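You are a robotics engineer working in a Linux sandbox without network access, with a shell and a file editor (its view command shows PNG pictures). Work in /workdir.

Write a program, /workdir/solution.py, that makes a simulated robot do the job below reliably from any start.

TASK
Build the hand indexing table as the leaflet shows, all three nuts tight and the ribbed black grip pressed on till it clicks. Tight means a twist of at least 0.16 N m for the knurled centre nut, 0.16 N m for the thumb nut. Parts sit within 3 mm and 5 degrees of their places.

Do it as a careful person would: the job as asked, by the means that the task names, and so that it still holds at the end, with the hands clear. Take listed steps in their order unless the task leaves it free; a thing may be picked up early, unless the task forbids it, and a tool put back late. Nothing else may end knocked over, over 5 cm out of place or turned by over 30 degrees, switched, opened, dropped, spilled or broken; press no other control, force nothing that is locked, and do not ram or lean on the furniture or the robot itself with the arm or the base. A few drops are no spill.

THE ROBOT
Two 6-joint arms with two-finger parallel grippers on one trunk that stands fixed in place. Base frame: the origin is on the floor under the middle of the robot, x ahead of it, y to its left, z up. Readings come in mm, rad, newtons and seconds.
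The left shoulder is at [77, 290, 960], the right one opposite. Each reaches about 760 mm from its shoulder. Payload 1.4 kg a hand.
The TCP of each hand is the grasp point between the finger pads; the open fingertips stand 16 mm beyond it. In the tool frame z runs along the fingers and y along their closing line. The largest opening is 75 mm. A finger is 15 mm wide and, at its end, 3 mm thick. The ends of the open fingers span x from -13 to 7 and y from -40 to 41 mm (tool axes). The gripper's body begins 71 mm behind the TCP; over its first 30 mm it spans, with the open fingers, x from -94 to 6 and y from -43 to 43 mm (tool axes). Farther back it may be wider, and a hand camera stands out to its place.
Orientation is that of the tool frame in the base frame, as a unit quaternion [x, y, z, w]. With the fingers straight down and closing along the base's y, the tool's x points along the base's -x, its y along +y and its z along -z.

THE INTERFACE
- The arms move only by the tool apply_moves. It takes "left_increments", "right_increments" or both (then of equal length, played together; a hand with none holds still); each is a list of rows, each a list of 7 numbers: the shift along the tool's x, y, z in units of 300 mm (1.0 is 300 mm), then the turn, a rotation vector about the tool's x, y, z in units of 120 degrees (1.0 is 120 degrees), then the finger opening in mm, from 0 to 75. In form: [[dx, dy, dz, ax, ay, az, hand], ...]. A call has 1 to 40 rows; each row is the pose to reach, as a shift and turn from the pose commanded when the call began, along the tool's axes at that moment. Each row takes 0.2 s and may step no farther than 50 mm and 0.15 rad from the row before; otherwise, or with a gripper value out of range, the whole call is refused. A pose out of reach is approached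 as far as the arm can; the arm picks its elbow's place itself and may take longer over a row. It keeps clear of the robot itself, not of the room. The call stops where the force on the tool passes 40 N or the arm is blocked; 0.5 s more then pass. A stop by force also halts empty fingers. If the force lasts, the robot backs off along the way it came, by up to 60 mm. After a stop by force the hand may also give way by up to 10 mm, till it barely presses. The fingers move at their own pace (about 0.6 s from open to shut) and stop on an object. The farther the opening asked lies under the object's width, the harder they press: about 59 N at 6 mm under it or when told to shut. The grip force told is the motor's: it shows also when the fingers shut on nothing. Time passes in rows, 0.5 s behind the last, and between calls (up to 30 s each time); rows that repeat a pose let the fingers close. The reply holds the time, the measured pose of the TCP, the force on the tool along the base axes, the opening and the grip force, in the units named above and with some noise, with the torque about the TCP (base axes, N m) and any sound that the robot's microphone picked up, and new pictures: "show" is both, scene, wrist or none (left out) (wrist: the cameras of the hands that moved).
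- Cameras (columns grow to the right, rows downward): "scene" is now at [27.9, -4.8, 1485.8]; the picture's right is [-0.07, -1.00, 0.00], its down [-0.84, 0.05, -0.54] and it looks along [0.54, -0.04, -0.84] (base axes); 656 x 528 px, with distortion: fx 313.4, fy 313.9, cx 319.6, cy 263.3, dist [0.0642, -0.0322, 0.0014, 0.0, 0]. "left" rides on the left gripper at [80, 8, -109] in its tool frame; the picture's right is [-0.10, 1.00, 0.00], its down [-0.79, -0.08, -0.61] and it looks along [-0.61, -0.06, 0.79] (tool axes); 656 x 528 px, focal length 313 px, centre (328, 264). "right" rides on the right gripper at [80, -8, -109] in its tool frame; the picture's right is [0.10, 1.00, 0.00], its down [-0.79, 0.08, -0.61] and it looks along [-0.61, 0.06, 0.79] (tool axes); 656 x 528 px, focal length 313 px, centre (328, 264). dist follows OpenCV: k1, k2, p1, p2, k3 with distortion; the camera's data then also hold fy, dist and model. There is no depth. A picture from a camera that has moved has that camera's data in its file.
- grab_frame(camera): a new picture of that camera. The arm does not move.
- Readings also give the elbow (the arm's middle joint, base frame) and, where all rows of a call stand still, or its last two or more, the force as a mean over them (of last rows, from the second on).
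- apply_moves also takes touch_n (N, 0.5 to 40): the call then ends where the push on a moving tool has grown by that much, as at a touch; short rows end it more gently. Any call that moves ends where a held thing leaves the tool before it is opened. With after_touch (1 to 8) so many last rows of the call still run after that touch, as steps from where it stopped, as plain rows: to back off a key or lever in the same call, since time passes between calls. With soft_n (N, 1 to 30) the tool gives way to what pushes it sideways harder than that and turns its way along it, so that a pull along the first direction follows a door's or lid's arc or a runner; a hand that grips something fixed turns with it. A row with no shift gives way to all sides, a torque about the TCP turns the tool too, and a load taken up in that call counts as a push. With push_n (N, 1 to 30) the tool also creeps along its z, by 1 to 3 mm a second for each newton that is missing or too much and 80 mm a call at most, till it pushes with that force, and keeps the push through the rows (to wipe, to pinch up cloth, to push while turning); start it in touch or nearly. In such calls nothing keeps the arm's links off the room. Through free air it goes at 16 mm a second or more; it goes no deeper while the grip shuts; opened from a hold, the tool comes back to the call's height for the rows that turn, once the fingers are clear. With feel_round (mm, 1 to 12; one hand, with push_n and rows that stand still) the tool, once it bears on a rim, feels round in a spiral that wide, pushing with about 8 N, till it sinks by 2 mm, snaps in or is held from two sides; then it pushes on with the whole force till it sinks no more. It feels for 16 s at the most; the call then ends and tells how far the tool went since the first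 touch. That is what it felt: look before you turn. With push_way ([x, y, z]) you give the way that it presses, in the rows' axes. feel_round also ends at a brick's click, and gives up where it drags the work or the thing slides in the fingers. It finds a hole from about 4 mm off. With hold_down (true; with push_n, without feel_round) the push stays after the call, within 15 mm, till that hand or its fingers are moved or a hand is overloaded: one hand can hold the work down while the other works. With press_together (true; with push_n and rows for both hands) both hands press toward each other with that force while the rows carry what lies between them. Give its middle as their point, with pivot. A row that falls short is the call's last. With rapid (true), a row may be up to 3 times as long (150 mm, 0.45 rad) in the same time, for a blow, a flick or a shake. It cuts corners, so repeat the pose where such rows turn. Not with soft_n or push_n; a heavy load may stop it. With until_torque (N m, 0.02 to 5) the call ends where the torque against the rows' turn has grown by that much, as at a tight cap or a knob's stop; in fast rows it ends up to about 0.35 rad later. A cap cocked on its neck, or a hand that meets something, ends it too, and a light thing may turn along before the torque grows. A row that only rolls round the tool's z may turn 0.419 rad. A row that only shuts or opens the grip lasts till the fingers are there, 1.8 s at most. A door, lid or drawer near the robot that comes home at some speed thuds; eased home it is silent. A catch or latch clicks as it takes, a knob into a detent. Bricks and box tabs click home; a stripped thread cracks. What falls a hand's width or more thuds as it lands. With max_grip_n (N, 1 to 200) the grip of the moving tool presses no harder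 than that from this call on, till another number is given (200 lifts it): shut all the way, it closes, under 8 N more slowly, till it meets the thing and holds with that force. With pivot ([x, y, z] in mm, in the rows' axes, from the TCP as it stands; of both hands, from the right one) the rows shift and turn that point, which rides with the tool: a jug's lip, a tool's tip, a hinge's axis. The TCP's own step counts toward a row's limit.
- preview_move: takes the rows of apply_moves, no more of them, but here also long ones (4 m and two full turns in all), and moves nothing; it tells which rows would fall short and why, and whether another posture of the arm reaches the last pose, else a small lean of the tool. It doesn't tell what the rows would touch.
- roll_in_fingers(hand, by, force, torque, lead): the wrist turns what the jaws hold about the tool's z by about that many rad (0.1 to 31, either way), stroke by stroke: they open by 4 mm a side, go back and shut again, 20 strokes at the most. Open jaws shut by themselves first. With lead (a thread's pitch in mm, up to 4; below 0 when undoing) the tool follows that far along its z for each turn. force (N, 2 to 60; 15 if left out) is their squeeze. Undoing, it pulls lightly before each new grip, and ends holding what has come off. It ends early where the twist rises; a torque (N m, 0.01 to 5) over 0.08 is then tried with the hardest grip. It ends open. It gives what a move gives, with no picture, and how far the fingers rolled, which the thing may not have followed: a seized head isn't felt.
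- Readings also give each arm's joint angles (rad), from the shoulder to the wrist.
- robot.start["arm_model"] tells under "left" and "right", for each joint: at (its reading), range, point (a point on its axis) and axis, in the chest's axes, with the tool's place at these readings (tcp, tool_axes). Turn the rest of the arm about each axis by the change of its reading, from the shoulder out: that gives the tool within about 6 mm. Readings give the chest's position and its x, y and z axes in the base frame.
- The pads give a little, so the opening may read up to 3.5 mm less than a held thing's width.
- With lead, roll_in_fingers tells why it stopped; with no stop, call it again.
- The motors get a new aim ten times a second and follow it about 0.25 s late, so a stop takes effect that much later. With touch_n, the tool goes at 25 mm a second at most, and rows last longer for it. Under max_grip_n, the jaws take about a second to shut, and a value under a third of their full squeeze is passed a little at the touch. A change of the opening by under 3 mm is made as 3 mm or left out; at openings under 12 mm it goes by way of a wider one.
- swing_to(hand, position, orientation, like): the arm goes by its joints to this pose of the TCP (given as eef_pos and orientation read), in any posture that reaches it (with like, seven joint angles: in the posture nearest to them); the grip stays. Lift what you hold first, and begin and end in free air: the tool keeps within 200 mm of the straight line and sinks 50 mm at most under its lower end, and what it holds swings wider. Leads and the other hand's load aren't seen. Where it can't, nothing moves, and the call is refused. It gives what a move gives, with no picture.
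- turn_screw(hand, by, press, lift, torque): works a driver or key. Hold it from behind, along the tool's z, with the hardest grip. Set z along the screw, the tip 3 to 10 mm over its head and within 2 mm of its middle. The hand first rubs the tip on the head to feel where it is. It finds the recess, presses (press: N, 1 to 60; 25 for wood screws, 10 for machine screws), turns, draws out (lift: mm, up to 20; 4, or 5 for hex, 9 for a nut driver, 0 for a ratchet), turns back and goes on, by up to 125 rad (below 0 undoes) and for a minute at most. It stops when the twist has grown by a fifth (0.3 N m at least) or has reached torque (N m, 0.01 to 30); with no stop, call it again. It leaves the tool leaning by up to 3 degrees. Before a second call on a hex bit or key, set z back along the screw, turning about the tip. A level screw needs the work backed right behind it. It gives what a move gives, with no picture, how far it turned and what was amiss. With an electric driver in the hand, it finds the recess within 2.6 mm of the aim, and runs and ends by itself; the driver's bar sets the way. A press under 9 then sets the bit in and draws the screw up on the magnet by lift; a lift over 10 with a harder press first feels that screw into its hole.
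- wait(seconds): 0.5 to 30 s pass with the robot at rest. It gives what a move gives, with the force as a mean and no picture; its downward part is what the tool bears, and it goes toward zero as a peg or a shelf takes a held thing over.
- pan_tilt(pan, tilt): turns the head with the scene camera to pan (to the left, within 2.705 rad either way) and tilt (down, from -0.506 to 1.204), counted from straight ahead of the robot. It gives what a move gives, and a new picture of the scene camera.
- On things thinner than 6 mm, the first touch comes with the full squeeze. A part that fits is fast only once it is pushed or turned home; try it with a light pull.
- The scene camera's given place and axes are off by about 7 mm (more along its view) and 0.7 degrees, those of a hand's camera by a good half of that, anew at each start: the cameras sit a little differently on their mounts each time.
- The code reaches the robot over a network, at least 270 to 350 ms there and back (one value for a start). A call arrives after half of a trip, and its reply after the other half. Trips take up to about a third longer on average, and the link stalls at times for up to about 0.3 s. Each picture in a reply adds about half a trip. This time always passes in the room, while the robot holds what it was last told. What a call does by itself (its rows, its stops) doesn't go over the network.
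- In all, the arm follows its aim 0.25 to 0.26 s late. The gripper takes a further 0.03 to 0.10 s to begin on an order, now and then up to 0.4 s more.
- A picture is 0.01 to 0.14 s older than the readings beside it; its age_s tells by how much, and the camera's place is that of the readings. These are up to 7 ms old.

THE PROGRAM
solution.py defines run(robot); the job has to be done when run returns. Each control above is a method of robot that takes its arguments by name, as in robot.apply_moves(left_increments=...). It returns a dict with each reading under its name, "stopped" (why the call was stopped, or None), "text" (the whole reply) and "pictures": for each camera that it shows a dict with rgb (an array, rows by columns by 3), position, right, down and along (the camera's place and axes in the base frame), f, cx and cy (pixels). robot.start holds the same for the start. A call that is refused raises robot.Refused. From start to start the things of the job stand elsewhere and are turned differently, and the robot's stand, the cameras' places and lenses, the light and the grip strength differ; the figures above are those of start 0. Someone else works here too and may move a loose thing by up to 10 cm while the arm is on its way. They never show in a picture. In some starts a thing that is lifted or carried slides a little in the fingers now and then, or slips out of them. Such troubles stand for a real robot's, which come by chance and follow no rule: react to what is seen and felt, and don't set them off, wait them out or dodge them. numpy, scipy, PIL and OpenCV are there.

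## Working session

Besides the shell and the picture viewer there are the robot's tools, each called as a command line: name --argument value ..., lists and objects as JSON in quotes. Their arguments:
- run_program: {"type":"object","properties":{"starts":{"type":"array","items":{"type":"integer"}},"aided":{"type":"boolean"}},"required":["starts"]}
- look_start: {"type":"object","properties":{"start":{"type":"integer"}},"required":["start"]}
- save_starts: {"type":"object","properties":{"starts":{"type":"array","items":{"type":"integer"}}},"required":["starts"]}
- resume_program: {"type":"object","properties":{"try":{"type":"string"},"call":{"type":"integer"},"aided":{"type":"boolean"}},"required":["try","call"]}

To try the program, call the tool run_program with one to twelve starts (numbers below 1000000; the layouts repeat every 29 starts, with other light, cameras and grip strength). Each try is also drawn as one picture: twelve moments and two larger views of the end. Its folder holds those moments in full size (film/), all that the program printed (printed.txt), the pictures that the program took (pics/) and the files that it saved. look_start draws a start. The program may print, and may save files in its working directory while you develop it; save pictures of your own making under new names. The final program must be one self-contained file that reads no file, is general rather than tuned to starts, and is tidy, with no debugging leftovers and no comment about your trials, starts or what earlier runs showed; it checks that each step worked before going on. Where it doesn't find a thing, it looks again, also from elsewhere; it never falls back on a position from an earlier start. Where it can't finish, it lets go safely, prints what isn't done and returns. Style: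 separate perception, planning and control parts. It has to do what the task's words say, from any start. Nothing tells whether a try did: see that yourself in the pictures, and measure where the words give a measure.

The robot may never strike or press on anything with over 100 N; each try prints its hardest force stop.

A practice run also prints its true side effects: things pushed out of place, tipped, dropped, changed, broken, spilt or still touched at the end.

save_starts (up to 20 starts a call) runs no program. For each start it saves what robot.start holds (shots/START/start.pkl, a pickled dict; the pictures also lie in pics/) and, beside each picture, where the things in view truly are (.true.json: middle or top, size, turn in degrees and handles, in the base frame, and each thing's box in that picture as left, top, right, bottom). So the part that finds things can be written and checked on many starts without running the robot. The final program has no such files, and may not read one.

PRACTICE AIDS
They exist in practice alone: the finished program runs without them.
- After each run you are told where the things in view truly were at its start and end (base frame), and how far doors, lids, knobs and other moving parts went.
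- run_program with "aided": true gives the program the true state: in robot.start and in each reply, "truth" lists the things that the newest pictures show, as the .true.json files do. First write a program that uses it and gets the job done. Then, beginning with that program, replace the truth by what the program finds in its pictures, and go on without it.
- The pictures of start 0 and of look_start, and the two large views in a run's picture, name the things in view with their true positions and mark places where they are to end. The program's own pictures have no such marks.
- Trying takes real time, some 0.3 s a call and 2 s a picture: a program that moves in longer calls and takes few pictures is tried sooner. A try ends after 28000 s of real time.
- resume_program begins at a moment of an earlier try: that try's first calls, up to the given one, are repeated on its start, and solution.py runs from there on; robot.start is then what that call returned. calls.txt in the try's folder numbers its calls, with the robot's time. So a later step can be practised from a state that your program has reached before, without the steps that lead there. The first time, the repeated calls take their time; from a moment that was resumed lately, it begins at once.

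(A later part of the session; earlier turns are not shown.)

```bash
cd /workdir; cat src/i_skills.py src/d_parts.py
```

```text
# ======================================================================================
# Control II: what a hand can do with a part, each thing checked by sight or touch
# ======================================================================================

TIGHT = 0.26  # N m as read at the wrist: the 0.16 that is asked for, the wrist's friction and a margin


class Hands:
    def __init__(self, robot, world):
        self.world, self.arms = world, [Arm(robot, side) for side in ("left", "right")]
        self.strategist = Strategist(world, self.arms)

    def planner(self, arm, part=None):
        others = [body for other in self.arms if other is not arm for body in other.bodies()]
        return Planner(arm, self.world.bodies(part) + others)

    def look(self, arm):
        eye = Eye(arm, arm.view(), self.world)
        eye.see_base()
        return eye

    def sight(self, arm, goal):
        """Looks at the held part; returns the tool's pose that brings it to goal."""
        if not self.look(arm).see_load():
            raise Trouble("it isn't seen in the fingers")
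        return goal @ inv(arm.load.T)

    def travel(self, arm, T, opening=75):
        """Takes a hand through free air; empty fingers that are wider than opening close to that."""
        load = arm.load and arm.load.body
        target, opening = arm.model.joints(T), min(opening, arm.opening)
        width = arm.width if load else opening
        route = np.isfinite(target).all() and self.planner(arm).route(arm.q, target, width, load)
        if not route:
            raise NoWay(f"there is no free way for the {arm.side} arm")
        arm.exit = arm.over = None
        try:
            arm.glide(route, opening)
            log('  travel', arm.side, len(route), 'off %.1f' % apart(arm.T, T)[0])
            if apart(arm.T, T)[0] > 25:
                raise Stopped(f"the {arm.side} hand is held off its way")
        except Stopped:
            arm.exit = Stance(shifted(arm.T, 45 * Z), Z, opening)
            raise
        if apart(arm.T, T)[0] > 10:
            arm.trust_readings()

    @staticmethod
    def park_pose(arm):
        foot = arm.chain.points[0]
        return pose([foot[0] + 200, 1.45 * foot[1], 1000], np.diag([-1.0, 1, -1]))

    def park(self, but=None):
        for arm in self.arms:
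            if arm is not but and apart(arm.T, self.park_pose(arm))[0] > 50:
                self.travel(arm, self.park_pose(arm))

    def look_at(self, point, yaw=0, distance=210):
        """A look at a point with whichever hand gets there best; None if neither does."""
        for arm, T in islice(self.strategist.viewpoints(point, yaw, distance), 3):
            self.park(but=arm)
            with suppress(NoWay):
                self.travel(arm, T)
                if arm.opening < 40:
                    arm.fingers(75)
                return self.look(arm)
        return None

    def hunt(self, part, point):
        """Takes pictures of a point from three sides, to find a lost part in them."""
        hunt = Hunt(part, self.world)
        for yaw, distance in ((0, 210), (60, 200), (-60, 200), (30, 230), (-30, 230), (0, 270), (45, 280), (-45, 280)):
            eye = len(hunt.shots) < 3 and self.look_at(point, yaw, distance)
            if eye:
                eye.see_around(point)
                hunt.add(eye.view, eye.others(part))
        return hunt

    def stand_off(self, plan, distances, room):
        """The nearest of some poses on the way in to a part at which the hand has room."""
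        planner, pick = self.planner(plan.arm), plan.pick
        stops = [T for T in (shifted(pick.T, d * pick.back) for d in distances) if np.isfinite(planner.strain(T))]
        return max(stops, key=lambda T: planner.clearance(T, pick.opening, enough=room),
                   default=shifted(pick.T, distances[0] * pick.back))

    def hover(self, plan):
        """Brings a hand over a part and looks where that and its neighbours truly lie."""
        arm, part = plan.arm, plan.part
        self.park(but=arm)
        self.travel(arm, self.stand_off(plan, (70, 95, 120), 10), plan.pick.opening)
        arm.over, eye = plan.pick.T, self.look(arm)
        if not (eye.see_part(part, 30) or eye.see_part(part, 140)):
            part.lose(part.T)
            part.mishaps[arm.side] += 0.4
            raise Trouble("it isn't where it was")
        eye.see_around(part.middle, but=part)

    def close_in(self, plan):
        """Takes a last, near look at a part; returns the tool's pose for taking it."""
        arm, part, before = plan.arm, plan.part, plan.part.T
        arm.exit, arm.over = plan.pick._replace(T=arm.T), None
        arm.settle(self.stand_off(plan, (28, 42, 56, 70), AMPLE), plan.pick.opening)
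        if not self.look(arm).see_part(part, 12) or np.any(np.greater(apart(before, part.T), (6, 0.25))):
            raise Trouble("it doesn't lie as it did a moment ago")
        return part.T @ inv(before) @ plan.pick.T

    def drag(self, plan):
        """Presses the shut fingertips on a part and draws it over the bench."""
        arm, part, length = plan.arm, plan.part, np.linalg.norm(plan.by)
        target, press = self.close_in(plan), min(3 + part.mishaps.total(), 7)
        arm.line(shifted(target, 4 * Z), 5)
        arm.line(shifted(target, -5 * Z), 2)
        start, before = pose([*target[:2, 3], arm.T[2, 3]], target[:3, :3]), part.T
        log('   touch', (arm.T - target)[:3, 3].round(1), 'by', plan.by.round(0))
        path = arm.model.joints(np.array([shifted(start, s * plan.by) for s in np.linspace(0, 1, int(length / 3))]))
        try:
            arm.play(arm.lead(path), push=0.5 * (press + part.kind.weight) * unit(plan.by) - press * Z)
            arm.play(np.array([arm.q] * 2))
        finally:
            part.T = shifted(before, (arm.T - start)[:3, 3] * [1, 1, 0])
            part.dragged += length
            arm.exit = plan.leaving._replace(T=shifted(arm.T, 12 * Z + 65 * plan.leaving.back))
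        arm.line(shifted(arm.T, 12 * Z), 3)
        self.back_out(arm)
        if part.perched or not self.look(arm).see_part(part, 20 + length):
            part.lose(part.T)
            return
        log('   dragged', (part.T - before)[:3, 3].round(1), 'turned %.0f' % (apart(before, part.T)[1] / DEG))
        part.dragged += apart(before, part.T)[0] - length
        if apart(before, part.T)[0] < 0.3 * length:
            raise Trouble("the fingertips slide over it")

    def grasp(self, plan):
        """Goes down on a part from over it and closes the fingers."""
        arm, part, hold = plan.arm, plan.part, inv(plan.part.T) @ plan.pick.T
        target, place = self.close_in(plan), part.T
        self.world.lift(part)
        arm.line(target, 6)
        for _ in range(2):
            if apart(arm.T, target)[0] > 1.5:
                arm.line(target)
        at = inv(arm.T) @ place
        arm.fingers(0, max_grip_n=70 if part.kind.weight > 1 else 45)
        if abs(arm.width + 0.5 - plan.grasp.width) > 3:
            raise Trouble(f"the fingers closed to {arm.width} mm instead of {plan.grasp.width}")
        held = from_twist(to_twist(at @ hold) * [1, 0, 1, 0, 1, 0]) @ inv(hold)
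        log('   gripped', arm.width, arm.reply[arm.side + '_grasp_force'], 'room %.1f' % plan.pick.room)
        arm.load = Load(part, arm.width, held, held, held, place[:3, :3])
        arm.exit = Stance(shifted(arm.T, 25 * Z), Z, plan.pick.opening)

    def present(self, plan):
        """Brings the held part to just before its seat's entry; returns the plan, amended if the part has slid."""
        arm, kind = plan.arm, plan.part.kind
        entry, planner, settled, led_in = -kind.way * (kind.entry + 4), self.planner(arm), 0, False
        for _ in range(6):
            seated = self.sight(arm, plan.goal)
            slid = np.any(np.greater(apart(seated, plan.place.T), (4, 5 * DEG)))
            if slid and (planner.clearance(seated, arm.width + 5) < 0 or np.isinf(planner.strain(shifted(seated, entry)))):
                plan = self.strategist.amend(plan)
                log('   AMEND', plan is not None)
                if plan is None:
                    raise Trouble("it has slid too far in the fingers")
                seated = plan.place.T
            target = shifted(seated, entry)
            distance, angle = apart(arm.T, target)
            aside = np.linalg.norm(np.cross((target - arm.T)[:3, 3], kind.way))
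            if distance > 38 or angle > 8 * DEG or (distance > 10 and not led_in and planner.clearance(
                    shifted(target, (arm.T - target)[:3, 3] / 2), arm.width, arm.load.body, enough=1) < 0):
                self.travel(arm, planner.lead_in(target, arm.width, arm.load.body))
                led_in = True
            elif settled < 2 and (aside > 1.2 or distance > 4):
                arm.settle(target)
                settled += 1
            else:
                return plan
        raise Trouble("it keeps sliding in the fingers")

    def feed(self, arm, goal, tolerance=2.0):
        """Feeds the held part along its way to goal. Where it bears on a rim it is slid towards the middle, where it
        jams it is wiggled."""
        def offset():
            whole = (goal - arm.T @ arm.load.T)[:3, 3]
            return whole @ way, whole - way * (whole @ way)

        seated, way, force, stuck = goal @ inv(arm.load.T), arm.load.part.kind.way, 0.5, 0
        for _ in range(50):
            before, aside = offset()
            guess = 0.12 * stuck * rot(way * 2.4 * stuck) @ X
            toward = unit(aside + guess)
            if not stuck:
                step = min(14, before + 6)
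                arm.line(shifted(seated, way * (step - before)), 2.5)
            elif stuck % 3 == 0 or (stuck == 1 and np.linalg.norm(aside) < 0.6):
                arm.wiggle(shifted(seated, -way * before), way, min(1 + stuck // 4, 4))
            else:
                arm.slide(shifted(seated, guess + 0.8 * toward - way * before), 2 * way + force * toward)
            free = before - offset()[0] > (2.5 if stuck else step - 5) and offset()[0] > tolerance
            if not free:
                seated = self.sight(arm, goal)
                log('   feed', stuck, 'depth %.1f' % offset()[0], 'aside', offset()[1].round(1), 'f %.2f' % force, 'off %.1f' % depth_off(arm.T @ arm.load.T, goal, way, arm.model.camera(arm.q)[:3, 3]))
                if offset()[0] < 5 and depth_off(arm.T @ arm.load.T, goal, way, arm.model.camera(arm.q)[:3, 3]) < tolerance:
                    return
                if stuck % 3:
                    force = np.clip(force + np.clip(0.15 * ((offset()[1] + guess) @ toward + 0.8), -0.4, 0.35), 0.2, 2.5)
            stuck = 0 if free else stuck + 1
            if stuck > 18:
                break
        raise Miss(f"it stays {offset()[0]:.0f} mm short of its seat")

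    @staticmethod
    def is_fast(arm, way):
        """Whether the held part withstands a light pull against the way it went on."""
        arm.play(np.array([arm.q] * 2))
        before = arm.T
        arm.line(shifted(before, -8 * way), 2.5)
        given = (before - arm.T)[:3, 3] @ way
        log('   pull', given)
        if given < 4.2:
            arm.line(before, 2.5)
        return given < 4.2

    def press_on(self, arm, goal):
        """Slides the held grip on its shaft and pushes ever harder till it clicks."""
        way = arm.load.part.kind.way
        self.feed(arm, shifted(goal, -7 * way))
        ramp_up_and_down = np.interp(range(12), [-1, 4, 6, 11], [0, 1, 1, 0])[:, None]
        for force in (4, 18, 24, 30):
            q = arm.model.joints(self.sight(arm, goal))
            with suppress(Stopped):
                arm.play(np.array([q] * 12), push=force * ramp_up_and_down * way, max_grip_n=200)
            if any(sound in str(arm.reply.get("heard")) for sound in ("snap", "click")):
                return
        if not self.is_fast(arm, way):
            raise Miss("it doesn't click on")

    def start_nut(self, arm, goal):
        """Sets the held nut on its stud and gives it a first turn."""
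        part = arm.load.part
        self.feed(arm, shifted(goal, (part.kind.entry - 1.5) * Z), 2.5)
        T = shifted(goal @ inv(arm.load.T), (part.kind.entry - 3) * Z)
        tools, first = self.planner(arm, part).stroke(T, goal[:3, 3], arm.width + 6)
        log('   first stroke', len(tools), first)
        arm.play(arm.lead(arm.model.joints(tools[first:])), push=-Z, max_grip_n=part.kind.squeeze)
        arm.exit = arm.exit._replace(T=shifted(arm.T, 15 * Z))
        if not self.is_fast(arm, -Z):
            raise Miss("it doesn't catch its thread")

    @contextmanager
    def straddling(self, part):
        """Keeps open fingers round a part on its stud; gives what Strategist.screwing does."""
        arm, width, tools = self.strategist.screwing(part) or (None, None, None)
        if arm is None:
            raise Trouble("there is no room to turn it")
        part.mishaps[arm.side] += 1
        middle = tools[len(tools) // 2]
        log('   stroke', arm.side, len(tools))
        self.park(but=arm)
        self.travel(arm, shifted(middle, 40 * Z), width + 10)
        self.look(arm)
        arm.settle(shifted(middle, 22 * Z), width + 10)
        self.look(arm)
        try:
            arm.line(middle, 5)
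            yield arm, width, tools
        finally:
            arm.exit = Stance(shifted(arm.T, 35 * Z), Z, width + 10)
        self.back_out(arm)

    def tighten(self, part):
        """Turns a nut down its stud stroke by stroke till it is tight; returns the arm that did it."""
        squeeze, sag = part.kind.squeeze, 0
        with self.straddling(part) as (arm, width, tools):
            for _ in range(12 * 48 // len(tools)):
                stroke = arm.model.joints(shifted(tools, sag * Z))
                if self.turn(arm, stroke, width, squeeze) > 0.11:
                    twist = self.try_twist(arm, stroke[max(0, len(tools) // 2 - 3):], width, squeeze)
                    if twist >= TIGHT:
                        return arm
                    squeeze += 6 * (twist > 0.15)
                log('   height %.1f sag %.1f' % ((arm.T - tools[0])[2, 3], sag))
                sag = np.clip(sag + 0.6 * (tools[0] - arm.T)[2, 3], -2, 5)
            raise Trouble("it doesn't get tight")

    def rotate(self, part, angle):
        """Turns a part on its stud counter-clockwise by an angle, as far as one stroke goes."""
        with self.straddling(part) as (arm, width, tools):
            most = 7.5 * DEG * (len(tools) - 2)
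            arc = spin(Z, np.linspace(-0.5, 0.5, 9) * np.clip(angle, -most, most), part.seat[:3, 3])
            self.turn(arm, arm.model.joints(arc @ tools[len(tools) // 2]), width, 60)

    @staticmethod
    def swing_back(arm, stroke):
        """Takes the open fingers back along a stroke to its start."""
        arm.play(arm.lead(stroke[np.abs(stroke - arm.q).sum(1).argmin()::-1]))

    def turn(self, arm, stroke, width, squeeze):
        """Grips a nut at the start of a stroke, turns and opens; returns the twist that was felt at the end."""
        self.swing_back(arm, stroke)
        try:
            arm.play(arm.lead(np.vstack([stroke[:1], stroke[:1], stroke])), 0, max_grip_n=squeeze)
            twist = arm.twist
        except Stopped:  # the robot takes fingers that slip far round a nut for a lost hold
            twist = np.inf
        log('   turn', twist, 'lag', ((arm.aim - arm.q) / DEG).round(1), 'w', arm.width, arm.reply[arm.side + '_grasp_force'])
        if abs(arm.width + 0.5 - width) > 3:
            raise Trouble(f"the fingers closed to {arm.width} mm instead of {width}")
        arm.play(np.array([arm.q] * 2), width + 10)
        return twist

    def try_twist(self, arm, stroke, width, squeeze):
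        """Turns a nut on in small steps; returns the greatest twist that it withstood."""
        self.swing_back(arm, stroke)
        arm.fingers(0, max_grip_n=squeeze)
        twists = []
        for before, q in zip(stroke, stroke[1:9]):
            with suppress(Stopped):
                arm.play(arm.lead(np.linspace(before, q, 3)[1:]))
                twists.append(arm.twist)
            if max(twists, default=0) >= TIGHT:
                break
        log('   twists', twists)
        arm.play(np.array([arm.q] * 2), width + 10)
        return max(twists, default=0)

    def release(self, arm, stance):
        """Lets go of the held part and backs out."""
        arm.load = None
        arm.play(np.array([arm.q] * 2))
        arm.exit = stance._replace(T=shifted(arm.T, 70 * stance.back))
        self.back_out(arm)

    @staticmethod
    def back_out(arm):
        """Draws a hand out to free air, with the fingers open unless they hold a part."""
        way_out, arm.exit = arm.exit, None
        if way_out and not arm.load:
            arm.fingers(way_out.opening)
        if way_out:
            path = arm.straight(pose(way_out.T[:3, 3], arm.T[:3, :3]), 5)
            path = path[arm.chain.slack(path) > min(0.01, arm.chain.slack(arm.q) - 0.005)]
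            if len(path):
                arm.play(arm.lead(path[np.r_[:min(5, len(path) - 1), 5:len(path) - 1:2, len(path) - 1]]))

    def lay(self, arm, stance, doubtful):
        """Lays the held part on the bench; one that has swung in the fingers swings back as it is set down. If it is
        doubtful how it then lies, it counts as lost."""
        def droop(T):
            return BENCH - carry(stance.T @ T, part.kind.shape.corners)[:, 2].min()

        part, load = arm.load.part, arm.load
        self.look(arm).see_load()
        self.travel(arm, shifted(stance.T, (28 + max(0, droop(load.T))) * Z))
        self.look(arm).see_load()
        arm.exit = stance._replace(T=arm.T, back=Z)
        held = load.T if droop(load.T) < 6 else load.first
        arm.line(shifted(stance.T, (droop(held) - 2.5) * Z), 4)
        part.put(arm.T @ held, surely_flat=True)
        self.release(arm, stance)
        if doubtful or not self.look(arm).see_part(part, 40):
            part.lose(part.T)


# ======================================================================================
# Models: the kinds of part, how they may lie, how they may be held and where they go
# ======================================================================================

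LEANS = np.arange(-20, 51, 5)


@dataclass(eq=False)
class Grasp:
    T: np.ndarray  # the tool's pose in the part's frame
    width: float
    cost: float


def leaning(lean):
    """The hand's orientation with the fingers down and leaning by so many degrees towards x, the camera behind."""
    return rot(-Y * lean * DEG) @ np.diag([-1.0, 1, -1])


def pinches(at, width, yaw=0, leans=LEANS, cost=0.0):
    """Grasps from above with the fingers' lowest point over at; with yaw 0 they close along y."""
    grasps = []
    for lean in leans:
        R, tip = leaning(lean), np.array([2, 0, 6.2 * np.sign(lean)]) * np.sin(lean * DEG)
        grasps.append(Grasp(flat(*at, yaw * DEG) @ pose(tip - 15.5 * R[:, 2], R), width, cost + (lean / 25) ** 2))
    return grasps


def turns(axis, degrees):
    return spin(axis, np.arange(0, 360, degrees) * DEG)


def set_down(shape, R):
    """The pose in which a shape that is turned by R touches the bench, with its middle over the origin."""
    return pose([*-(R @ shape.middle)[:2], BENCH - (shape.corners @ R[2]).min()], R)


class Rest:
    """A way in which a part may lie on the bench: with a direction of its own pointing down."""

    def __init__(self, kind, down):
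        self.kind, self.down = kind, down
        axis = X if down[2] else np.cross(down, -Z)
        R = rot(axis * np.arccos(-down[2]))
        self.T = pose((set_down(kind.shape, R)[2, 3] + kind.underside) * Z, R)
        self.same, self.alike = (some[some[:, :3, :3] @ down @ down > 0.999] for some in (kind.same, kind.alike))
        self.yaws = (0, 2 * np.pi / len(self.same) if len(self.same) <= 2 else 0)  # headings that look different

    @cached_property
    def grasps(self):
        """Plain grasps from above, deep and shallow ones."""
        corners = carry(self.T, self.kind.shape.corners)
        middle, size = carry(self.T, self.kind.shape.middle), np.ptp(corners, axis=0)
        return [Grasp(inv(self.T) @ grasp.T, width, grasp.cost)
                for height, cost in ((3, 1.5), (max(size[2] - 9, 7), 2.5))
                for yaw, width in ((0, size[1]), (90, size[0])) if width < 55
                for grasp in pinches([*middle[:2], BENCH + height], width, yaw, cost=cost)]

    @cached_property
    def tippings(self):
        """Grasps in which the part can be tipped by a right angle towards its usual rest, with its pose after it."""
        shape, down, found = self.kind.shape, self.down, []
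        others = [rest.down for rest in self.kind.rests[:2] if abs(rest.down @ down) < 0.01]
        for new_down in others[:1]:
            reaches = [n * min(((shape.corners - shape.middle) @ n).max() - 6.9, 5) for n in (down, new_down)]
            for before, after in ((-38, 46), (46, -38)):
                z = np.cos(before * DEG) * down + np.sin(abs(before) * DEG) * new_down
                x = np.sign(before) * unit(down - z * (z @ down))
                R = np.c_[x, np.cross(z, x), z]
                grasp = Grasp(pose(shape.middle + sum(reaches) - 15.5 * z, R), np.ptp(shape.corners @ R[:, 1]), 0)
                found.append((grasp, set_down(shape, leaning(after) @ R.T)))
        return found


@dataclass(eq=False)
class Kind:
    name: str
    shape: Shape
    weight: float  # N
    seats: list = ()  # places in the table's frame; none for a thing that is no part of the table
    grasps: list = ()
    same: np.ndarray = field(default_factory=lambda: turns(Z, 180))  # the turns after which it is held the same way
    alike: np.ndarray = None  # the turns after which it may be fitted just as well
    entry: float = 0.0  # how far from its seat it first meets the table
    way: np.ndarray = field(default_factory=lambda: -Z)  # the direction in which it goes on
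    falls: tuple = ()  # the directions that may point down after a fall; first one at right angles to -z
    underside: float = 0.0  # how far it reaches below its shape
    twists: tuple = (0,)  # degrees by which a rough look may mistake its heading
    crispness: float = 1.0  # how clearly its edges show on the bench
    squeeze: float = 0.0  # of a nut: the grip in N with which the fingers slip on it only when it is well tight
    holder: "Kind" = None  # what it lies in at first; both have the same frame

    def __post_init__(self):
        self.alike = self.same if self.alike is None else self.alike
        self.rests = [Rest(self, down) for down in (-Z, *self.falls)]
        if self.holder:
            self.nested = Shape(self.shape.edged + self.holder.shape.edged, self.shape.marks, self.shape.plain)


def both_sides(x, z):
    return [pose((x, s * PEDESTAL_Y, z)) for s in (1, -1)]


GEAR = Kind("sample gear", gear_shape(), 1.0, same=turns(Z, 10))
CRADLE = Kind("worm's cradle", Shape(cradle_solids()), 0.4, same=turns(Z, 360), underside=3.3)
STAND = Kind("grip's stand", Shape(stand_solids()), 0.2, same=turns(Z, 360), underside=3)
BEARING = Kind("thrust bearing", bearing_shape(), 1.6, [pose(14 * Z)], pinches((0, 0, 4), 47),
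               np.vstack([turns(Z, 10), turns(Z, 10) @ spin(X, np.pi, 8.5 * Z)]), entry=79, falls=(X,))
WHEEL = Kind("worm wheel", wheel_shape(), 4.2, [pose(31 * Z)], pinches((0, 0, 15.5), 35), turns(Z, 10),
             entry=62, falls=(Z,), crispness=0.8)
SHELL = Kind("half shell", shell_shape(), 0.3, both_sides(WORM_X, 20.7),
             pinches((0, 0, 3), 22.5) + pinches((0, 0, 3), 26, 90, cost=1), entry=16, falls=(X, Y, Z), twists=(0, 90))
WORM = Kind("worm shaft", worm_shape(), 1.9, [pose((WORM_X, 0, WORM_Z))],
            [g for yaw, cost in ((90, 1.5), (-90, 0)) for g in pinches((0, -68, -7), 10, yaw, LEANS[::2], cost)],
            turns(Y, 7.5), entry=8, underside=-0.4, crispness=0.7, holder=CRADLE)
CLAMP = Kind("saddle clamp", clamp_shape(), 0.2, both_sides(WORM_X, 36.6),
             pinches((0, 0, 5), 48, 90) + pinches((-15, 0, 5), 14, cost=1) + pinches((15, 0, 5), 14, cost=1),
             entry=21.5, falls=(Y, Z, X))
THUMB_NUT = Kind("thumb nut", nut_shape(12.3, 7, 3.15, "dark"), 0.2, both_sides(WORM_X - PIN_SPACING, 53),
                 pinches((0, 0, 3.5), 24), turns(Z, 10), entry=5.2, falls=(X, Z), squeeze=38)
GRIP = Kind("hand grip", grip_shape(), 0.3, [pose((WORM_X, -72, WORM_Z))],
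            [g for yaw in (90, -90) for g in pinches((0, -1, -8), 40, yaw, np.arange(-20, 41, 10))],
            turns(Y, 7.5), entry=14, way=Y, falls=(Y, -Y), holder=STAND)
PLATE = Kind("face plate", plate_shape(), 2.5, [pose(61 * Z)], pinches((0, 0, 14), 34.5), turns(Z, 10), turns(Z, 90),
             entry=32, falls=(Z,), twists=tuple(range(0, 90, 10)))
CENTRE_NUT = Kind("centre nut", nut_shape(15.85, 9, 4.15, "orange"), 0.3, [pose(87 * Z)], pinches((0, 0, 3.5), 31),
                  turns(Z, 10), entry=6, falls=(X, Z), squeeze=31)
STEPS = [BEARING, WHEEL, SHELL, WORM, CLAMP, THUMB_NUT, GRIP, PLATE, CENTRE_NUT]
```

```bash
cd /workdir; cat tr.sh lg.sh mo.py pv.py dv.py dbg.py x_drop.py hu.py; ./tr.sh 036
```

```text
#!/bin/bash
# tr.sh prefix : troubles of the tries
for r in runs/$1*; do [ -f $r/log.txt ] && awk -v r=$r '/==/{last=$0} /TROUBLE|MISS|Traceback|Error/{print substr(r,6), substr(last,1,42), "|", substr($0,1,120)}' $r/log.txt | uniq; done
#!/bin/bash
# lg.sh try from to [all]
awk -v a=${2:-0} -v b=${3:-9999} '{n=substr($1,2)+0; if(n>=a&&n<=b)print}' runs/$1/log.txt | if [ -z "$4" ]; then grep -v "see_.* ok\|snapshot\|see_neigh\|settle"; else cat; fi | cut -c1-190
import sys,glob,cv2,numpy as np
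from util import montage
d=sys.argv[1] if '/' in sys.argv[1] else sorted(glob.glob(f'runs/{int(sys.argv[1]):03d}_*'))[0]
lo,hi=(int(sys.argv[2]),int(sys.argv[3])) if len(sys.argv)>3 else (0,9999)
pat=sys.argv[4] if len(sys.argv)>4 else ''
fs=[f for f in sorted(glob.glob(d+'/o[0-9]*.jpg')) if lo<=int(f.split('/')[-1][1:5])<=hi and any(p in f.split('/')[-1] for p in pat.split(','))]
n=len(fs);cols=min(n,3 if n<=6 else 4 if n<=12 else 5);sz=420 if n<=6 else 350 if n<=12 else 290
montage([cv2.imread(f) for f in fs[:25]],cols,'m.png',(sz,sz));print(n)
# pv.py run lo hi [cols]: the raw pictures of these calls
from dv import *
run=sys.argv[1];pf=picfiles(run)
ns=[int(x) for x in sys.argv[2].split(',')] if ',' in sys.argv[2] else [n for n in pf if int(sys.argv[2])<=n<=int(sys.argv[3])]
ims=[]
for n in ns:
    n=min(pf,key=lambda k:abs(k-n));im=cv2.imread(pf[n][1]);cv2.putText(im,f'{n} {pf[n][0]}',(5,25),0,.9,(0,0,255),2);ims.append(im)
k=len(ims);cols=1 if k==1 else 2 if k<=4 else 3 if k<=9 else 4;w=min(656,1300//cols)
montage(ims,cols,'m.png',(w,w*528//656));print(ns)
# offline: the program with its dev tools, and snapshots of tries
import glob,sys,pickle,json,time,types,os
os.makedirs('/tmp/dv',exist_ok=True);_cwd=os.getcwd();os.chdir('/tmp/dv')
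_src=''.join(open(f).read() for f in sorted(glob.glob('/workdir/src/*.py')))+open('/workdir/dbg.py').read()
open('/workdir/built.py','w').write(_src)
_m=types.ModuleType('solution');sys.modules['solution']=_m;_m.RESUME=None
exec(compile(_src,'/workdir/built.py','exec'),_m.__dict__);os.chdir(_cwd)
_m_=_m;globals().update({k:v for k,v in _m.__dict__.items() if not k.startswith('__')})
sys.path.insert(0,'/workdir');import util
from util import montage
def snap(run,n=None):
    ns=sorted(int(f.split('snap')[-1][:-4]) for f in glob.glob(f'/workdir/runs/{run}/snap*.pkl'))
    k=max(x for x in ns if n is None or x<=n);return restore(f'/workdir/runs/{run}/snap{k}.pkl',None)[0]
def fits(run): return pickle.load(open(f'/workdir/runs/{run}/dbg.pkl','rb'))
nm={id(PLATFORM):'platf',id(WRIST):'wrist',**_m._name}
def why(P,T,op):
    r=[]
    for n,sh,m in(('fing',finger_shape(round(op)),0),('wrist',WRIST,6)):
        r.append((round(float(carry(T,sh.corners)[:,2].min()-BENCH-m),1),n,'bench'))
        for o,w in P.bodies: r.append((round(float(gap(sh,T,o,w,25)-m),1),n,nm.get(id(o))))
    return min(r,key=lambda e:e[0])
_pc={}
def picfiles(run):
    if run not in _pc:
        d=f'/workdir/runs/{run}';F,R=fits(run);js={}
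        for j in sorted(glob.glob(d+'/pics/*.json')):
            if 'true' not in j: js[tuple(np.round(json.load(open(j))['position'],1))]=j[:-5]+'.png'
        calls=[(n,r) for n,k,r in R if n!='preview_move'];n0=int(open(d+'/calls.txt').read().split('\n')[-2].split()[0])-len(calls)
        _pc[run]={n0+k+1:(c,js[tuple(np.round(p['position'],1))],r) for k,(n,r) in enumerate(calls) for c,p in r['pictures'].items()}
    return _pc[run]
def eye_at(J,run,n):
    side,f,_=picfiles(run)[n];arm=J.hands.arms[side=='right']
    F,R=fits(run);arm.width=[x for x in F if x['n']==n][0]['width']
    v=View(util.loadpic(f));arm.q=arm.chain.inverse(v.T@inv(arm.model.nominal_mount));e=Eye(arm,v,J.world);e.see_base();return e


# ---------------- development only ----------------
import pickle as _pk, time as _tm, os as _os
np.set_printoptions(suppress=True,precision=2,linewidth=200)
_LOG=open('log.txt','a');_FITS=[];_N=[0];_REP=[]
def log(*a):
    print(f'[{_N[0]}]',*a,file=_LOG,flush=True)
_name={id(BASE):'base',id(LEAFLET):'leaflet'}
KINDS=STEPS+[GEAR,CRADLE,STAND]
for _k in KINDS:
    _name[id(_k.shape)]=_k.name
    if _k.holder: _name[id(_k.nested)]=_k.name+'+'
def _draw(view,items,size=420):
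    pts=[view.project(carry(T,visible_edges(view,s,T,o)[:,:3])) for s,T,o in items]
    al=np.vstack(pts)
    if len(al): c=(al.max(0)+al.min(0))/2;r=int(np.ptp(al,axis=0).max()/2+25)
    else: c=view.centre;r=328
    k=size/(2*r);M=np.array([[-k,0,size/2+k*c[0]],[0,-k,size/2+k*c[1]]])
    im=cv2.warpAffine((255*(view.rgb[:,:,::-1]/255)**.8).astype(np.uint8),M,(size,size),flags=cv2.INTER_CUBIC)
    for p,col in zip(pts,[(255,0,255),(255,255,0),(0,0,255),(255,0,0)]*5):
        for q in p@M[:,:2].T+M[:,2]: cv2.circle(im,tuple((q*16).astype(int).tolist()),11,col,-1,cv2.LINE_AA,4)
    return im
_locate=locate;_seen=[]
def locate(view,shape,guess,cov,others=(),reach=12):
    f=_locate(view,shape,guess,cov,others,reach);_seen.append((f,shape,guess,others));return f
def _wrap_eye(name):
    orig=getattr(Eye,name)
    def w(self,*a,**k):
        _seen.clear();t=_tm.process_time();before=self.camera.copy();r=orig(self,*a,**k)
        if _seen:
            f,sh,g,o=max(_seen,key=lambda e:e[0].support*(e[0].count>30))
            if f.count:
                log(name,self.arm.side,_name.get(id(sh)),'ok' if r is not None and r is not False else 'NO','sup',np.array([e[0].support for e in _seen]),'n',f.count,'d',to_twist(inv(g)@f.T)*[1,1,1,57,57,57],'cam moved',(self.camera-before)[:3,3],'%.1fs'%(_tm.process_time()-t))
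                im=_draw(self.view,[(sh,f.T,o)]);cv2.putText(im,f'{_N[0]} {name[4:]} {f.support:.2f}',(3,14),0,.5,(0,0,255),1);cv2.imwrite(f'o{_N[0]:04d}_{name[4:]}.jpg',im)
                _FITS.append(dict(others=[(_name[id(a)],b) for a,b in o if id(a) in _name],n=_N[0],what=name,side=self.arm.side,name=_name.get(id(sh)),T=f.T,support=f.support,cam=self.camera,q=self.q,width=self.arm.width,mount=self.model.mount(),ok=r is not None and r is not False))
        return r
    setattr(Eye,name,w)
for _n in [n for n in dir(Eye) if n.startswith('see_') and n!='see_around']: _wrap_eye(_n)
class _Spy:
    def __init__(s,r): s.r=r;s.start=r.start;s.Refused=r.Refused
    def __getattr__(s,n):
        f=getattr(s.r,n)
        def w(**k):
            rep=f(**k)
            if n!='preview_move': _N[0]+=1
            _REP.append((n,k,{a:(b if a!='pictures' else {c:{x:y for x,y in p.items() if x!='rgb'} for c,p in b.items()}) for a,b in rep.items()}))
            odd={a:b for a,b in rep.items() if b is not None and not a.startswith(('left_','right_','chest','head','left joints','right joints')) and a not in('text','time','pictures','taken','stops so far') and not a.startswith('stopped in')}
            if odd: log(n,odd)
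            return rep
        return w
def snapshot(J,tag,*more):
    r=J.robot
    class P(_pk.Pickler):
        def persistent_id(s,o):
            if o is r: return ('r',0)
            if isinstance(o,Kind): return ('k',o.name)
            if isinstance(o,Rest): return ('s',o.kind.name,o.kind.rests.index(o))
            if isinstance(o,type) and o.__name__ in globals() and o.__module__==Arm.__module__: return ('c',o.__name__)
    P(open(f'snap{_N[0]}.pkl','wb')).dump((J,_N[0],more));log('snapshot',tag)
def restore(path,robot):
    class U(_pk.Unpickler):
        def persistent_load(s,p):
            if p[0]=='r': return robot
            if p[0]=='c': return globals()[p[1]]
            k=[k for k in KINDS if k.name==p[1]][0];return k if p[0]=='k' else k.rests[p[2]] if p[0]=='s' else None if p[0]=='g' else k.holder.shape
    J,_N[0],more=U(open(path,'rb')).load()
    return (J,*more)
def finish():
    _pk.dump((_FITS,_REP),open('dbg.pkl','wb'))
def state(arm,seated,tag):
    log(tag,'pos',(arm.T-seated)[:3,3],'tilt',rotvec(arm.T[:3,:3]@seated[:3,:3].T)/DEG,'F',arm.reply[arm.side+'_wrist_force'],'w',arm.width)
_settle=Arm.settle
def _s(self,T,opening=None):
    _settle(self,T,opening);q=self.model.joints(T)
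    a=self.chain.torques(self.q,self.point,-Z)/STIFFNESS/FRICTION
    log('  settle',self.side[0],'err',(self.T-T)[:3,3].round(1),'extra weight %.2f'%(a@((self.q-q)/FRICTION)/(a@a)),'w',self.width)
Arm.settle=_s

SETBACKS=(Trouble,)
_run=run
def run(robot):
    robot=_Spy(robot)
    try:
        if RESUME:
            J,=restore(RESUME,robot);Job.__init__=lambda self,r:self.__dict__.update(J.__dict__)
        _run(robot)
    except Exception:
        import traceback;print(traceback.format_exc()[-500:]);log(traceback.format_exc()[-700:])
    finish()
_ready=Job.get_ready
def _r(self):
    if not RESUME: _ready(self);snapshot(self,'ready')
Job.get_ready=_r

# dev: lets parts go at random, to practise finding them again
_ODDS={'thrust bearing':.2,'worm wheel':.15,'half shell':.22,'worm shaft':.35,'saddle clamp':.22,'thumb nut':.25,'hand grip':.45,'face plate':.25,'centre nut':.4}
_present=Hands.present;_asked=set();_R=[];_T0=_tm.time()
def _rng(self):
    if not _R: _R.append(np.random.default_rng(int(abs(sum(self.arms[0].robot.start['left_eef_pos']))*10)+int(self.arms[0].robot.start['pictures']['scene']['rgb'].sum())))
    return _R[0]
def _p(self,plan):
    arm,part,rng=plan.arm,plan.part,_rng(self)
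    if part not in _asked:
        _asked.add(part)
        if rng.random()<_ODDS[part.kind.name]:
            pl=self.planner(arm);wide=min(75,arm.width+16)
            if rng.random()<0.45:
                for _ in range(30):
                    T=shifted(arm.T,rng.uniform(0,25)*Z)@pose(R=rot(unit(rng.standard_normal(3)*[.6,1,.3])*rng.uniform(10,55)*DEG))
                    if np.isfinite(pl.strain(T)) and pl.clearance(T,wide,arm.load.body)>3: arm.line(T);break
                log('DROP at lift',part.kind.name,'tilt %.0f'%(np.arccos((arm.T@arm.load.T)[2,:3]@arm.load.lay[2])/DEG))
                arm.fingers(wide);arm.exit=Stance(shifted(arm.T,45*Z),Z,0);raise Stopped('let go on purpose')
            play=arm.play
            def cut(path,opening=None,**k):
                del arm.play
                n=int(rng.integers(2,max(3,min(len(path)-2,14))));path=path[:n+3];log('DROP in travel',part.kind.name,'row',n,'at',(arm.model.tool(path[min(n+1,len(path)-1)])@arm.load.T)[:3,3].round(0))
                play(path,np.where(np.arange(len(path))<n,0,wide));raise Stopped('let go on purpose')
            arm.play=cut
            try: return _present(self,plan)
            finally: arm.__dict__.pop('play',None)
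    return _present(self,plan)
Hands.present=_p
_square=Job.square_plate;_tight=Hands.tighten
def _sq(self):
    if 'a' not in _asked:
        _asked.add('a')
        if _rng(self.hands).random()<.35: log('SKEW before nut');self.hands.rotate(self.world.parts_of(PLATE)[0],_rng(self.hands).uniform(-.6,.6))
    return _square(self)
Job.square_plate=_sq
def _ti(self,part):
    if part.kind is CENTRE_NUT and 'b' not in _asked:
        _asked.add('b')
        if _rng(self).random()<.35: log('SKEW under nut');self.rotate(self.world.parts_of(PLATE)[0],_rng(self).uniform(-.6,.6))
    return _tight(self,part)
Hands.tighten=_ti
_find=Job.find
def _fi(self,part):
    snapshot(self,'find')
    if _tm.time()-_T0>4300: raise RuntimeError('out of practice time')
    return _find(self,part)
Job.find=_fi
from dv import *
import solution as S
S.log=lambda *a: print(*a) if ('hunt' in str(a[0]) or 'spot' in str(a[0])) and VERB[0] else None
VERB=[1]
def fixup(J):
    for p in J.world.parts:
        if p.rest is None: p.rest=p.stander.rests[0]
        p.sought=int(p.sought)*0
    return J
def eye2(J,run,n):
    side,f,_=picfiles(run)[n];arm=J.hands.arms[side=='right']
    F,R=fits(run);w=[x for x in F if x['n']==n]
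    arm.width=w[0]['width'] if w else 75
    v=View(util.loadpic(f));arm.q=arm.chain.inverse(v.T@inv(arm.model.nominal_mount),reached=True);e=Eye(arm,v,J.world);e.see_base();return e
def build(J,run,ns,part):
    H=Hunt(part,J.world)
    for n in ns:
        e=eye2(J,run,n);e.camera;H.add(e.view,e.others(part,False))
    return H
def pics(H,T,size=330): return [S._draw(sh.view,[(H.shape,inv(sh.view.T)@T,sh.others)],size) for sh in H.shots]
036_start112 [44] == thrust bearing left final lean 25  | [51] TROUBLE let go on purpose
036_start112 [110] == half shell left final lean 10 t 2 | [118] TROUBLE let go on purpose
036_start112 [136] == half shell left final lean 10 t 3 | [145] TROUBLE let go on purpose
036_start112 [233] == saddle clamp left final lean 0 t  | [240] TROUBLE let go on purpose
036_start112 [297] == thumb nut left final lean 5 t 756 | [305] TROUBLE let go on purpose
036_start112 [534] == centre nut left final lean 30 t 1 | [543] TROUBLE let go on purpose
036_start113 [114] == worm wheel left final lean 0 t 32 | [123] TROUBLE let go on purpose
036_start113 [256] == saddle clamp left final lean 10 t | [278] TROUBLE it isn't where it was
036_start113 [308] == thumb nut left final lean 0 t 798 | [377] TROUBLE the fingers closed to 0.0 mm instead of 24
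036_start113 [476] == hand grip left final lean 8 t 131 | [484] TROUBLE let go on purpose
036_start113 [550] == centre nut left final lean 0 t 14 | [558] TROUBLE let go on purpose
036_start113 [570] == centre nut left final lean 5 t 15 | [627] TROUBLE the fingers closed to 0.0 mm instead of 31
036_start114 [208] == saddle clamp left final lean 15 t | [217] TROUBLE let go on purpose
036_start114 [386] == hand grip right final lean 8 t 10 | [393] TROUBLE let go on purpose
036_start114 [488] == centre nut left final lean 15 t 1 | [497] TROUBLE let go on purpose
036_start115 [71] == thrust bearing left final lean 20  | [79] TROUBLE the left arm stopped: stopped in row 7 (left hand): the held thing left the tool; the commanded pose is now
036_start115 [500] == thumb nut right final lean 5 t 16 | [509] TROUBLE let go on purpose
036_start115 [685] == hand grip right final lean 8 t 22 | [693] TROUBLE let go on purpose
036_start115 [828] == centre nut right final lean 0 t 2 | [836] TROUBLE let go on purpose
036_start115 [828] == centre nut right final lean 0 t 2 | [911] TROUBLE the centre nut isn't to be found
036_start115 [828] == centre nut right final lean 0 t 2 | [990] TROUBLE the centre nut isn't to be found
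036_start115 [828] == centre nut right final lean 0 t 2 | [990] TROUBLE it is gone
036_start116 [90] == worm wheel left final lean 30 t 23 | [97] TROUBLE let go on purpose
036_start116 [139] == half shell right final lean 15 t  | [147] TROUBLE let go on purpose
036_start116 [261] == half shell right STAGE lean 46 t  | [270] TROUBLE the right arm stopped: stopped in row 5 (right hand): the held thing left the tool; the commanded pose is 
036_start116 [261] == half shell right STAGE lean 46 t  | [338] TROUBLE the half shell isn't to be found
036_start116 [261] == half shell right STAGE lean 46 t  | [402] TROUBLE the half shell isn't to be found
036_start116 [261] == half shell right STAGE lean 46 t  | [402] TROUBLE it is gone
036_start117 [143] == half shell left final lean 10 t 3 | [152] TROUBLE let go on purpose
036_start117 [186] == worm shaft right final lean 15 t  | [193] TROUBLE let go on purpose
036_start117 [186] == worm shaft right final lean 15 t  | [280] TROUBLE the worm shaft isn't to be found
036_start117 [186] == worm shaft right final lean 15 t  | [369] TROUBLE the worm shaft isn't to be found
036_start117 [186] == worm shaft right final lean 15 t  | [369] TROUBLE it is gone
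036_start118 [50] == thrust bearing left final lean 20  | [58] TROUBLE let go on purpose
036_start118 [201] == worm shaft left final lean 38 t 4 | [210] TROUBLE let go on purpose
036_start118 [240] == saddle clamp left final lean 40 t | [249] TROUBLE let go on purpose
036_start118 [288] == thumb nut left final lean 0 t 689 | [294] TROUBLE the fingers closed to 0.2 mm instead of 24
036_start118 [375] == thumb nut right final lean 15 t 9 | [381] TROUBLE the fingers closed to 0.0 mm instead of 24
036_start118 [535] == hand grip right final lean 8 t 14 | [565] TROUBLE the right hand is held off its way
036_start118 [535] == hand grip right final lean 8 t 14 | [567] TROUBLE there is no room to turn it
036_start119 [169] == worm shaft left final lean 42 t 4 | [178] TROUBLE let go on purpose
036_start119 [217] == saddle clamp left final lean 0 t  | [226] TROUBLE let go on purpose
036_start119 [234] == saddle clamp left final lean 0 t  | [243] TROUBLE let go on purpose
036_start119 [386] == hand grip right final lean 0 t 10 | [393] TROUBLE let go on purpose
036_start119 [481] == centre nut left final lean 5 t 13 | [489] TROUBLE let go on purpose
036_start120 [115] == half shell right STAGE lean 10 t  | [122] TROUBLE the right arm stopped: stopped in row 8 (right hand): the held thing left the tool; the commanded pose is 
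036_start120 [149] == half shell left final lean 15 t 4 | [157] TROUBLE let go on purpose
036_start120 [429] == thumb nut left final lean 45 t 11 | [436] TROUBLE let go on purpose
036_start120 [473] == thumb nut left STAGE lean 5 t 132 | [475] TROUBLE it doesn't lie as it did a moment ago
036_start120 [526] == thumb nut left final lean 5 t 149 | [595] TROUBLE the fingers closed to 0.2 mm instead of 24
036_start120 [526] == thumb nut left final lean 5 t 149 | [604] TROUBLE the fingers closed to 0.0 mm instead of 24
036_start120 [526] == thumb nut left final lean 5 t 149 | [613] TROUBLE the fingers closed to 0.0 mm instead of 24
036_start120 [526] == thumb nut left final lean 5 t 149 | [622] TROUBLE the fingers closed to 0.0 mm instead of 24
036_start120 [642] == hand grip right final lean 8 t 18 | [650] TROUBLE let go on purpose
036_start120 [717] == face plate left final lean 5 t 20 | [724] TROUBLE the left arm stopped: stopped in row 6 (left hand): the held thing left the tool; the commanded pose is no
036_start120 [781] == centre nut left final lean 20 t 2 | [791] TROUBLE the left arm stopped: stopped in row 4 (left hand): the held thing left the tool; the commanded pose is no
036_start120 [807] == centre nut left final lean 25 t 2 | [874] TROUBLE the fingers closed to 0.0 mm instead of 31
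036_start121 [143] == half shell left final lean 10 t 3 | [150] TROUBLE let go on purpose
036_start121 [260] == worm shaft left final lean 45 t 6 | [267] TROUBLE let go on purpose
036_start121 [307] == saddle clamp left final lean 0 t  | [315] TROUBLE the left arm stopped: stopped in row 9 (left hand): the held thing left the tool; the commanded pose is no
036_start121 [539] == centre nut left final lean 0 t 14 | [594] TROUBLE the fingers closed to 0.0 mm instead of 31
036_start121 [539] == centre nut left final lean 0 t 14 | [603] TROUBLE the fingers closed to 0.0 mm instead of 31
036_start121 [539] == centre nut left final lean 0 t 14 | [612] TROUBLE the fingers closed to 0.0 mm instead of 31
036_start121 [539] == centre nut left final lean 0 t 14 | [621] TROUBLE the fingers closed to 0.0 mm instead of 31
036_start122 [45] == half shell right DRAG lean 35 t 13 | [47] TROUBLE it doesn't lie as it did a moment ago
036_start122 [432] == hand grip right final lean 8 t 11 | [440] TROUBLE let go on purpose
036_start122 [533] == hand grip right STAGE lean 41 t 1 | [540] TROUBLE the right arm stopped: stopped in row 29 (right hand): the held thing left the tool; the commanded pose is
036_start122 [632] == centre nut left final lean 20 t 1 | [641] TROUBLE let go on purpose
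036_start122 [632] == centre nut left final lean 20 t 1 | [701] TROUBLE the centre nut isn't to be found
036_start122 [632] == centre nut left final lean 20 t 1 | [757] TROUBLE the centre nut isn't to be found
036_start122 [632] == centre nut left final lean 20 t 1 | [757] TROUBLE it is gone
036_start123 [377] == hand grip right final lean 8 t 99 | [384] TROUBLE let go on purpose
036_start123 [403] == hand grip left STAGE lean 46 t 10 | [410] TROUBLE there is no free way for the left arm
```

```bash
cd /workdir; ./lg.sh 036_start121 560 640; echo; ./lg.sh 036_start120 560 630; echo; ./lg.sh 036_start113 350 385
```

```text
[560]    seat centre nut 5.98378221760261
[560]    stroke left 27
[561]   travel left 1 off 2.8
[567]    turn 0.06 lag [ 0.1 -0.6  0.6 -0.2 -0.  -0.7] w 31.2 26.9
[568]    height -0.3 sag 0.0
[570]    turn 0.05 lag [ 0.1 -0.5  0.2  0.1  0.3 -0.4] w 30.4 26.4
[571]    height -1.5 sag 0.2
[573]    turn 0.04 lag [ 0.2 -0.6  0.3  0.   0.4 -0.2] w 30.8 26.7
[574]    height -1.1 sag 1.1
[576]    turn 0.07 lag [ 0.3 -0.6  0.2  0.1  0.2 -0.4] w 30.4 27.0
[577]    height -0.9 sag 1.7
[579]    turn 0.05 lag [ 0.1 -0.4  0.2  0.2  0.4 -0.5] w 30.8 27.6
[580]    height 0.3 sag 2.3
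[582]    turn 0.03 lag [ 0.1 -0.3  0.4 -0.2  0.2 -0.2] w 30.4 26.9
[583]    height 1.4 sag 2.1
[585]    turn 0.05 lag [ 0.1 -0.5  0.2  0.1  0.3 -0. ] w 30.8 27.4
[586]    height -0.5 sag 1.2
[588]    turn 0.05 lag [ 0.  -0.5  0.4 -0.1  0.4 -0.6] w 30.4 27.5
[589]    height -0.2 sag 1.5
[591]    turn 0.04 lag [ 0.3 -0.6  0.3  0.1  0.4 -0.1] w 30.8 27.5
[592]    height -1.4 sag 1.6
[594] apply_moves {'stopped': 'stopped in row 20 (left hand): the held thing left the tool; the commanded pose is now the measured one'}
[594]    turn inf lag [0. 0. 0. 0. 0. 0.] w 0.0 0.1
[594] TROUBLE the fingers closed to 0.0 mm instead of 31
[596]    stroke left 27
[597]   travel left 1 off 4.3
[603] apply_moves {'stopped': 'stopped in row 16 (left hand): the held thing left the tool; the commanded pose is now the measured one'}
[603]    turn inf lag [0. 0. 0. 0. 0. 0.] w 0.0 0.5
[603] TROUBLE the fingers closed to 0.0 mm instead of 31
[605]    stroke left 27
[606]   travel left 1 off 4.9
[612] apply_moves {'stopped': 'stopped in row 15 (left hand): the held thing left the tool; the commanded pose is now the measured one'}
[612]    turn inf lag [0. 0. 0. 0. 0. 0.] w 0.0 18.7
[612] TROUBLE the fingers closed to 0.0 mm instead of 31
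[614]    stroke left 27
[615]   travel left 1 off 2.6
[621] apply_moves {'stopped': 'stopped in row 16 (left hand): the held thing left the tool; the commanded pose is now the measured one'}
[621]    turn inf lag [0. 0. 0. 0. 0. 0.] w 0.0 43.6
[621] TROUBLE the fingers closed to 0.0 mm instead of 31
[623]    stroke left 27
[624]   travel left 1 off 1.7
[630]    turn 0.28 lag [ 0.2 -0.4  0.4  0.1  0.4 -1.9] w 31.2 31.0
[635]    twists [0.06, 0.31]
[639]    seat centre nut -0.19104352816840597
[640]   travel left 1 off 0.2

[560]    turn 0.06 lag [ 0.1 -0.5  0.6 -0.2  0.8 -0.5] w 23.8 35.5
[561]    height -0.4 sag -0.3
[563]    turn 0.02 lag [ 0.  -0.6  0.8 -0.4  0.7 -0.2] w 23.3 34.2
[564]    height 0.7 sag -0.1
[566]    turn 0.06 lag [ 0.2 -0.3  0.5 -0.3  0.7 -0.3] w 24.0 32.0
[567]    height 1.4 sag -0.6
[569]    turn 0.01 lag [ 0.2 -0.6  0.9 -0.5  0.8 -0.6] w 23.3 35.0
[570]    height -1.9 sag -1.4
[572]    turn 0.06 lag [ 0.1 -0.3  0.7 -0.5  0.8 -0. ] w 24.0 34.9
[573]    height 0.5 sag -0.3
[575]    turn 0.04 lag [ 0.3 -0.3  0.3 -0.   0.8 -0.2] w 23.3 35.3
[576]    height -0.8 sag -0.6
[578]    turn 0.02 lag [ 0.3 -0.4  0.5 -0.3  0.8 -0.2] w 24.0 35.9
[579]    height -0.1 sag -0.1
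[581]    turn 0.24 lag [ 0.3 -0.2  0.2  0.3  1.  -1.7] w 23.8 34.0
[592] apply_moves {'stopped': 'stopped in row 2 (left hand): the held thing left the tool; the commanded pose is now the measured one'}
[592]    twists [0.22, 0.1, 0.14, 0.24, 0.24, 0.15, 0.15]
[593]    height 0.7 sag -0.1
[595] apply_moves {'stopped': 'stopped in row 15 (left hand): the held thing left the tool; the commanded pose is now the measured one'}
[595]    turn inf lag [0. 0. 0. 0. 0. 0.] w 0.2 0.1
[595] TROUBLE the fingers closed to 0.2 mm instead of 24
[597]    stroke left 27
[598]   travel left 1 off 4.8
[604] apply_moves {'stopped': 'stopped in row 19 (left hand): the held thing left the tool; the commanded pose is now the measured one'}
[604]    turn inf lag [0. 0. 0. 0. 0. 0.] w 0.0 40.8
[604] TROUBLE the fingers closed to 0.0 mm instead of 24
[606]    stroke left 27
[607]   travel left 1 off 3.1
[613] apply_moves {'stopped': 'stopped in row 15 (left hand): the held thing left the tool; the commanded pose is now the measured one'}
[613]    turn inf lag [0. 0. 0. 0. 0. 0.] w 0.0 40.8
[613] TROUBLE the fingers closed to 0.0 mm instead of 24
[615]    stroke left 27
[616]   travel left 1 off 4.9
[622] apply_moves {'stopped': 'stopped in row 15 (left hand): the held thing left the tool; the commanded pose is now the measured one'}
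[622]    turn inf lag [0. 0. 0. 0. 0. 0.] w 0.0 0.5
[622] TROUBLE the fingers closed to 0.0 mm instead of 24
[624]    stroke left 27
[625]   travel left 1 off 5.1

[351]    turn 0.02 lag [ 0.  -0.6  0.6 -0.2  0.2 -0.9] w 23.0 37.5
[352]    height -0.1 sag 0.5
[354]    turn 0.07 lag [ 0.1 -0.6  0.6 -0.3  0.1 -0.7] w 24.0 33.0
[355]    height 0.2 sag 0.5
[357]    turn 0.03 lag [-0.  -0.6  0.5 -0.2  0.  -0.9] w 23.0 35.8
[358]    height -0.2 sag 0.4
[360]    turn 0.03 lag [ 0.  -0.5  0.3 -0.1  0.1 -0.8] w 23.7 37.0
[361]    height -0.2 sag 0.5
[363]    turn 0.27 lag [ 0.1 -0.5  0.5  0.1  0.4 -2.1] w 23.7 33.6
[374]    twists [0.17, 0.08, 0.14, 0.25, 0.24, 0.12, 0.12, 0.24]
[375]    height 0.4 sag 0.6
[377] apply_moves {'stopped': 'stopped in row 19 (left hand): the held thing left the tool; the commanded pose is now the measured one'}
[377]    turn inf lag [0. 0. 0. 0. 0. 0.] w 0.0 42.0
[377] TROUBLE the fingers closed to 0.0 mm instead of 24
[379]    stroke left 27
[380]   travel left 1 off 3.7
```

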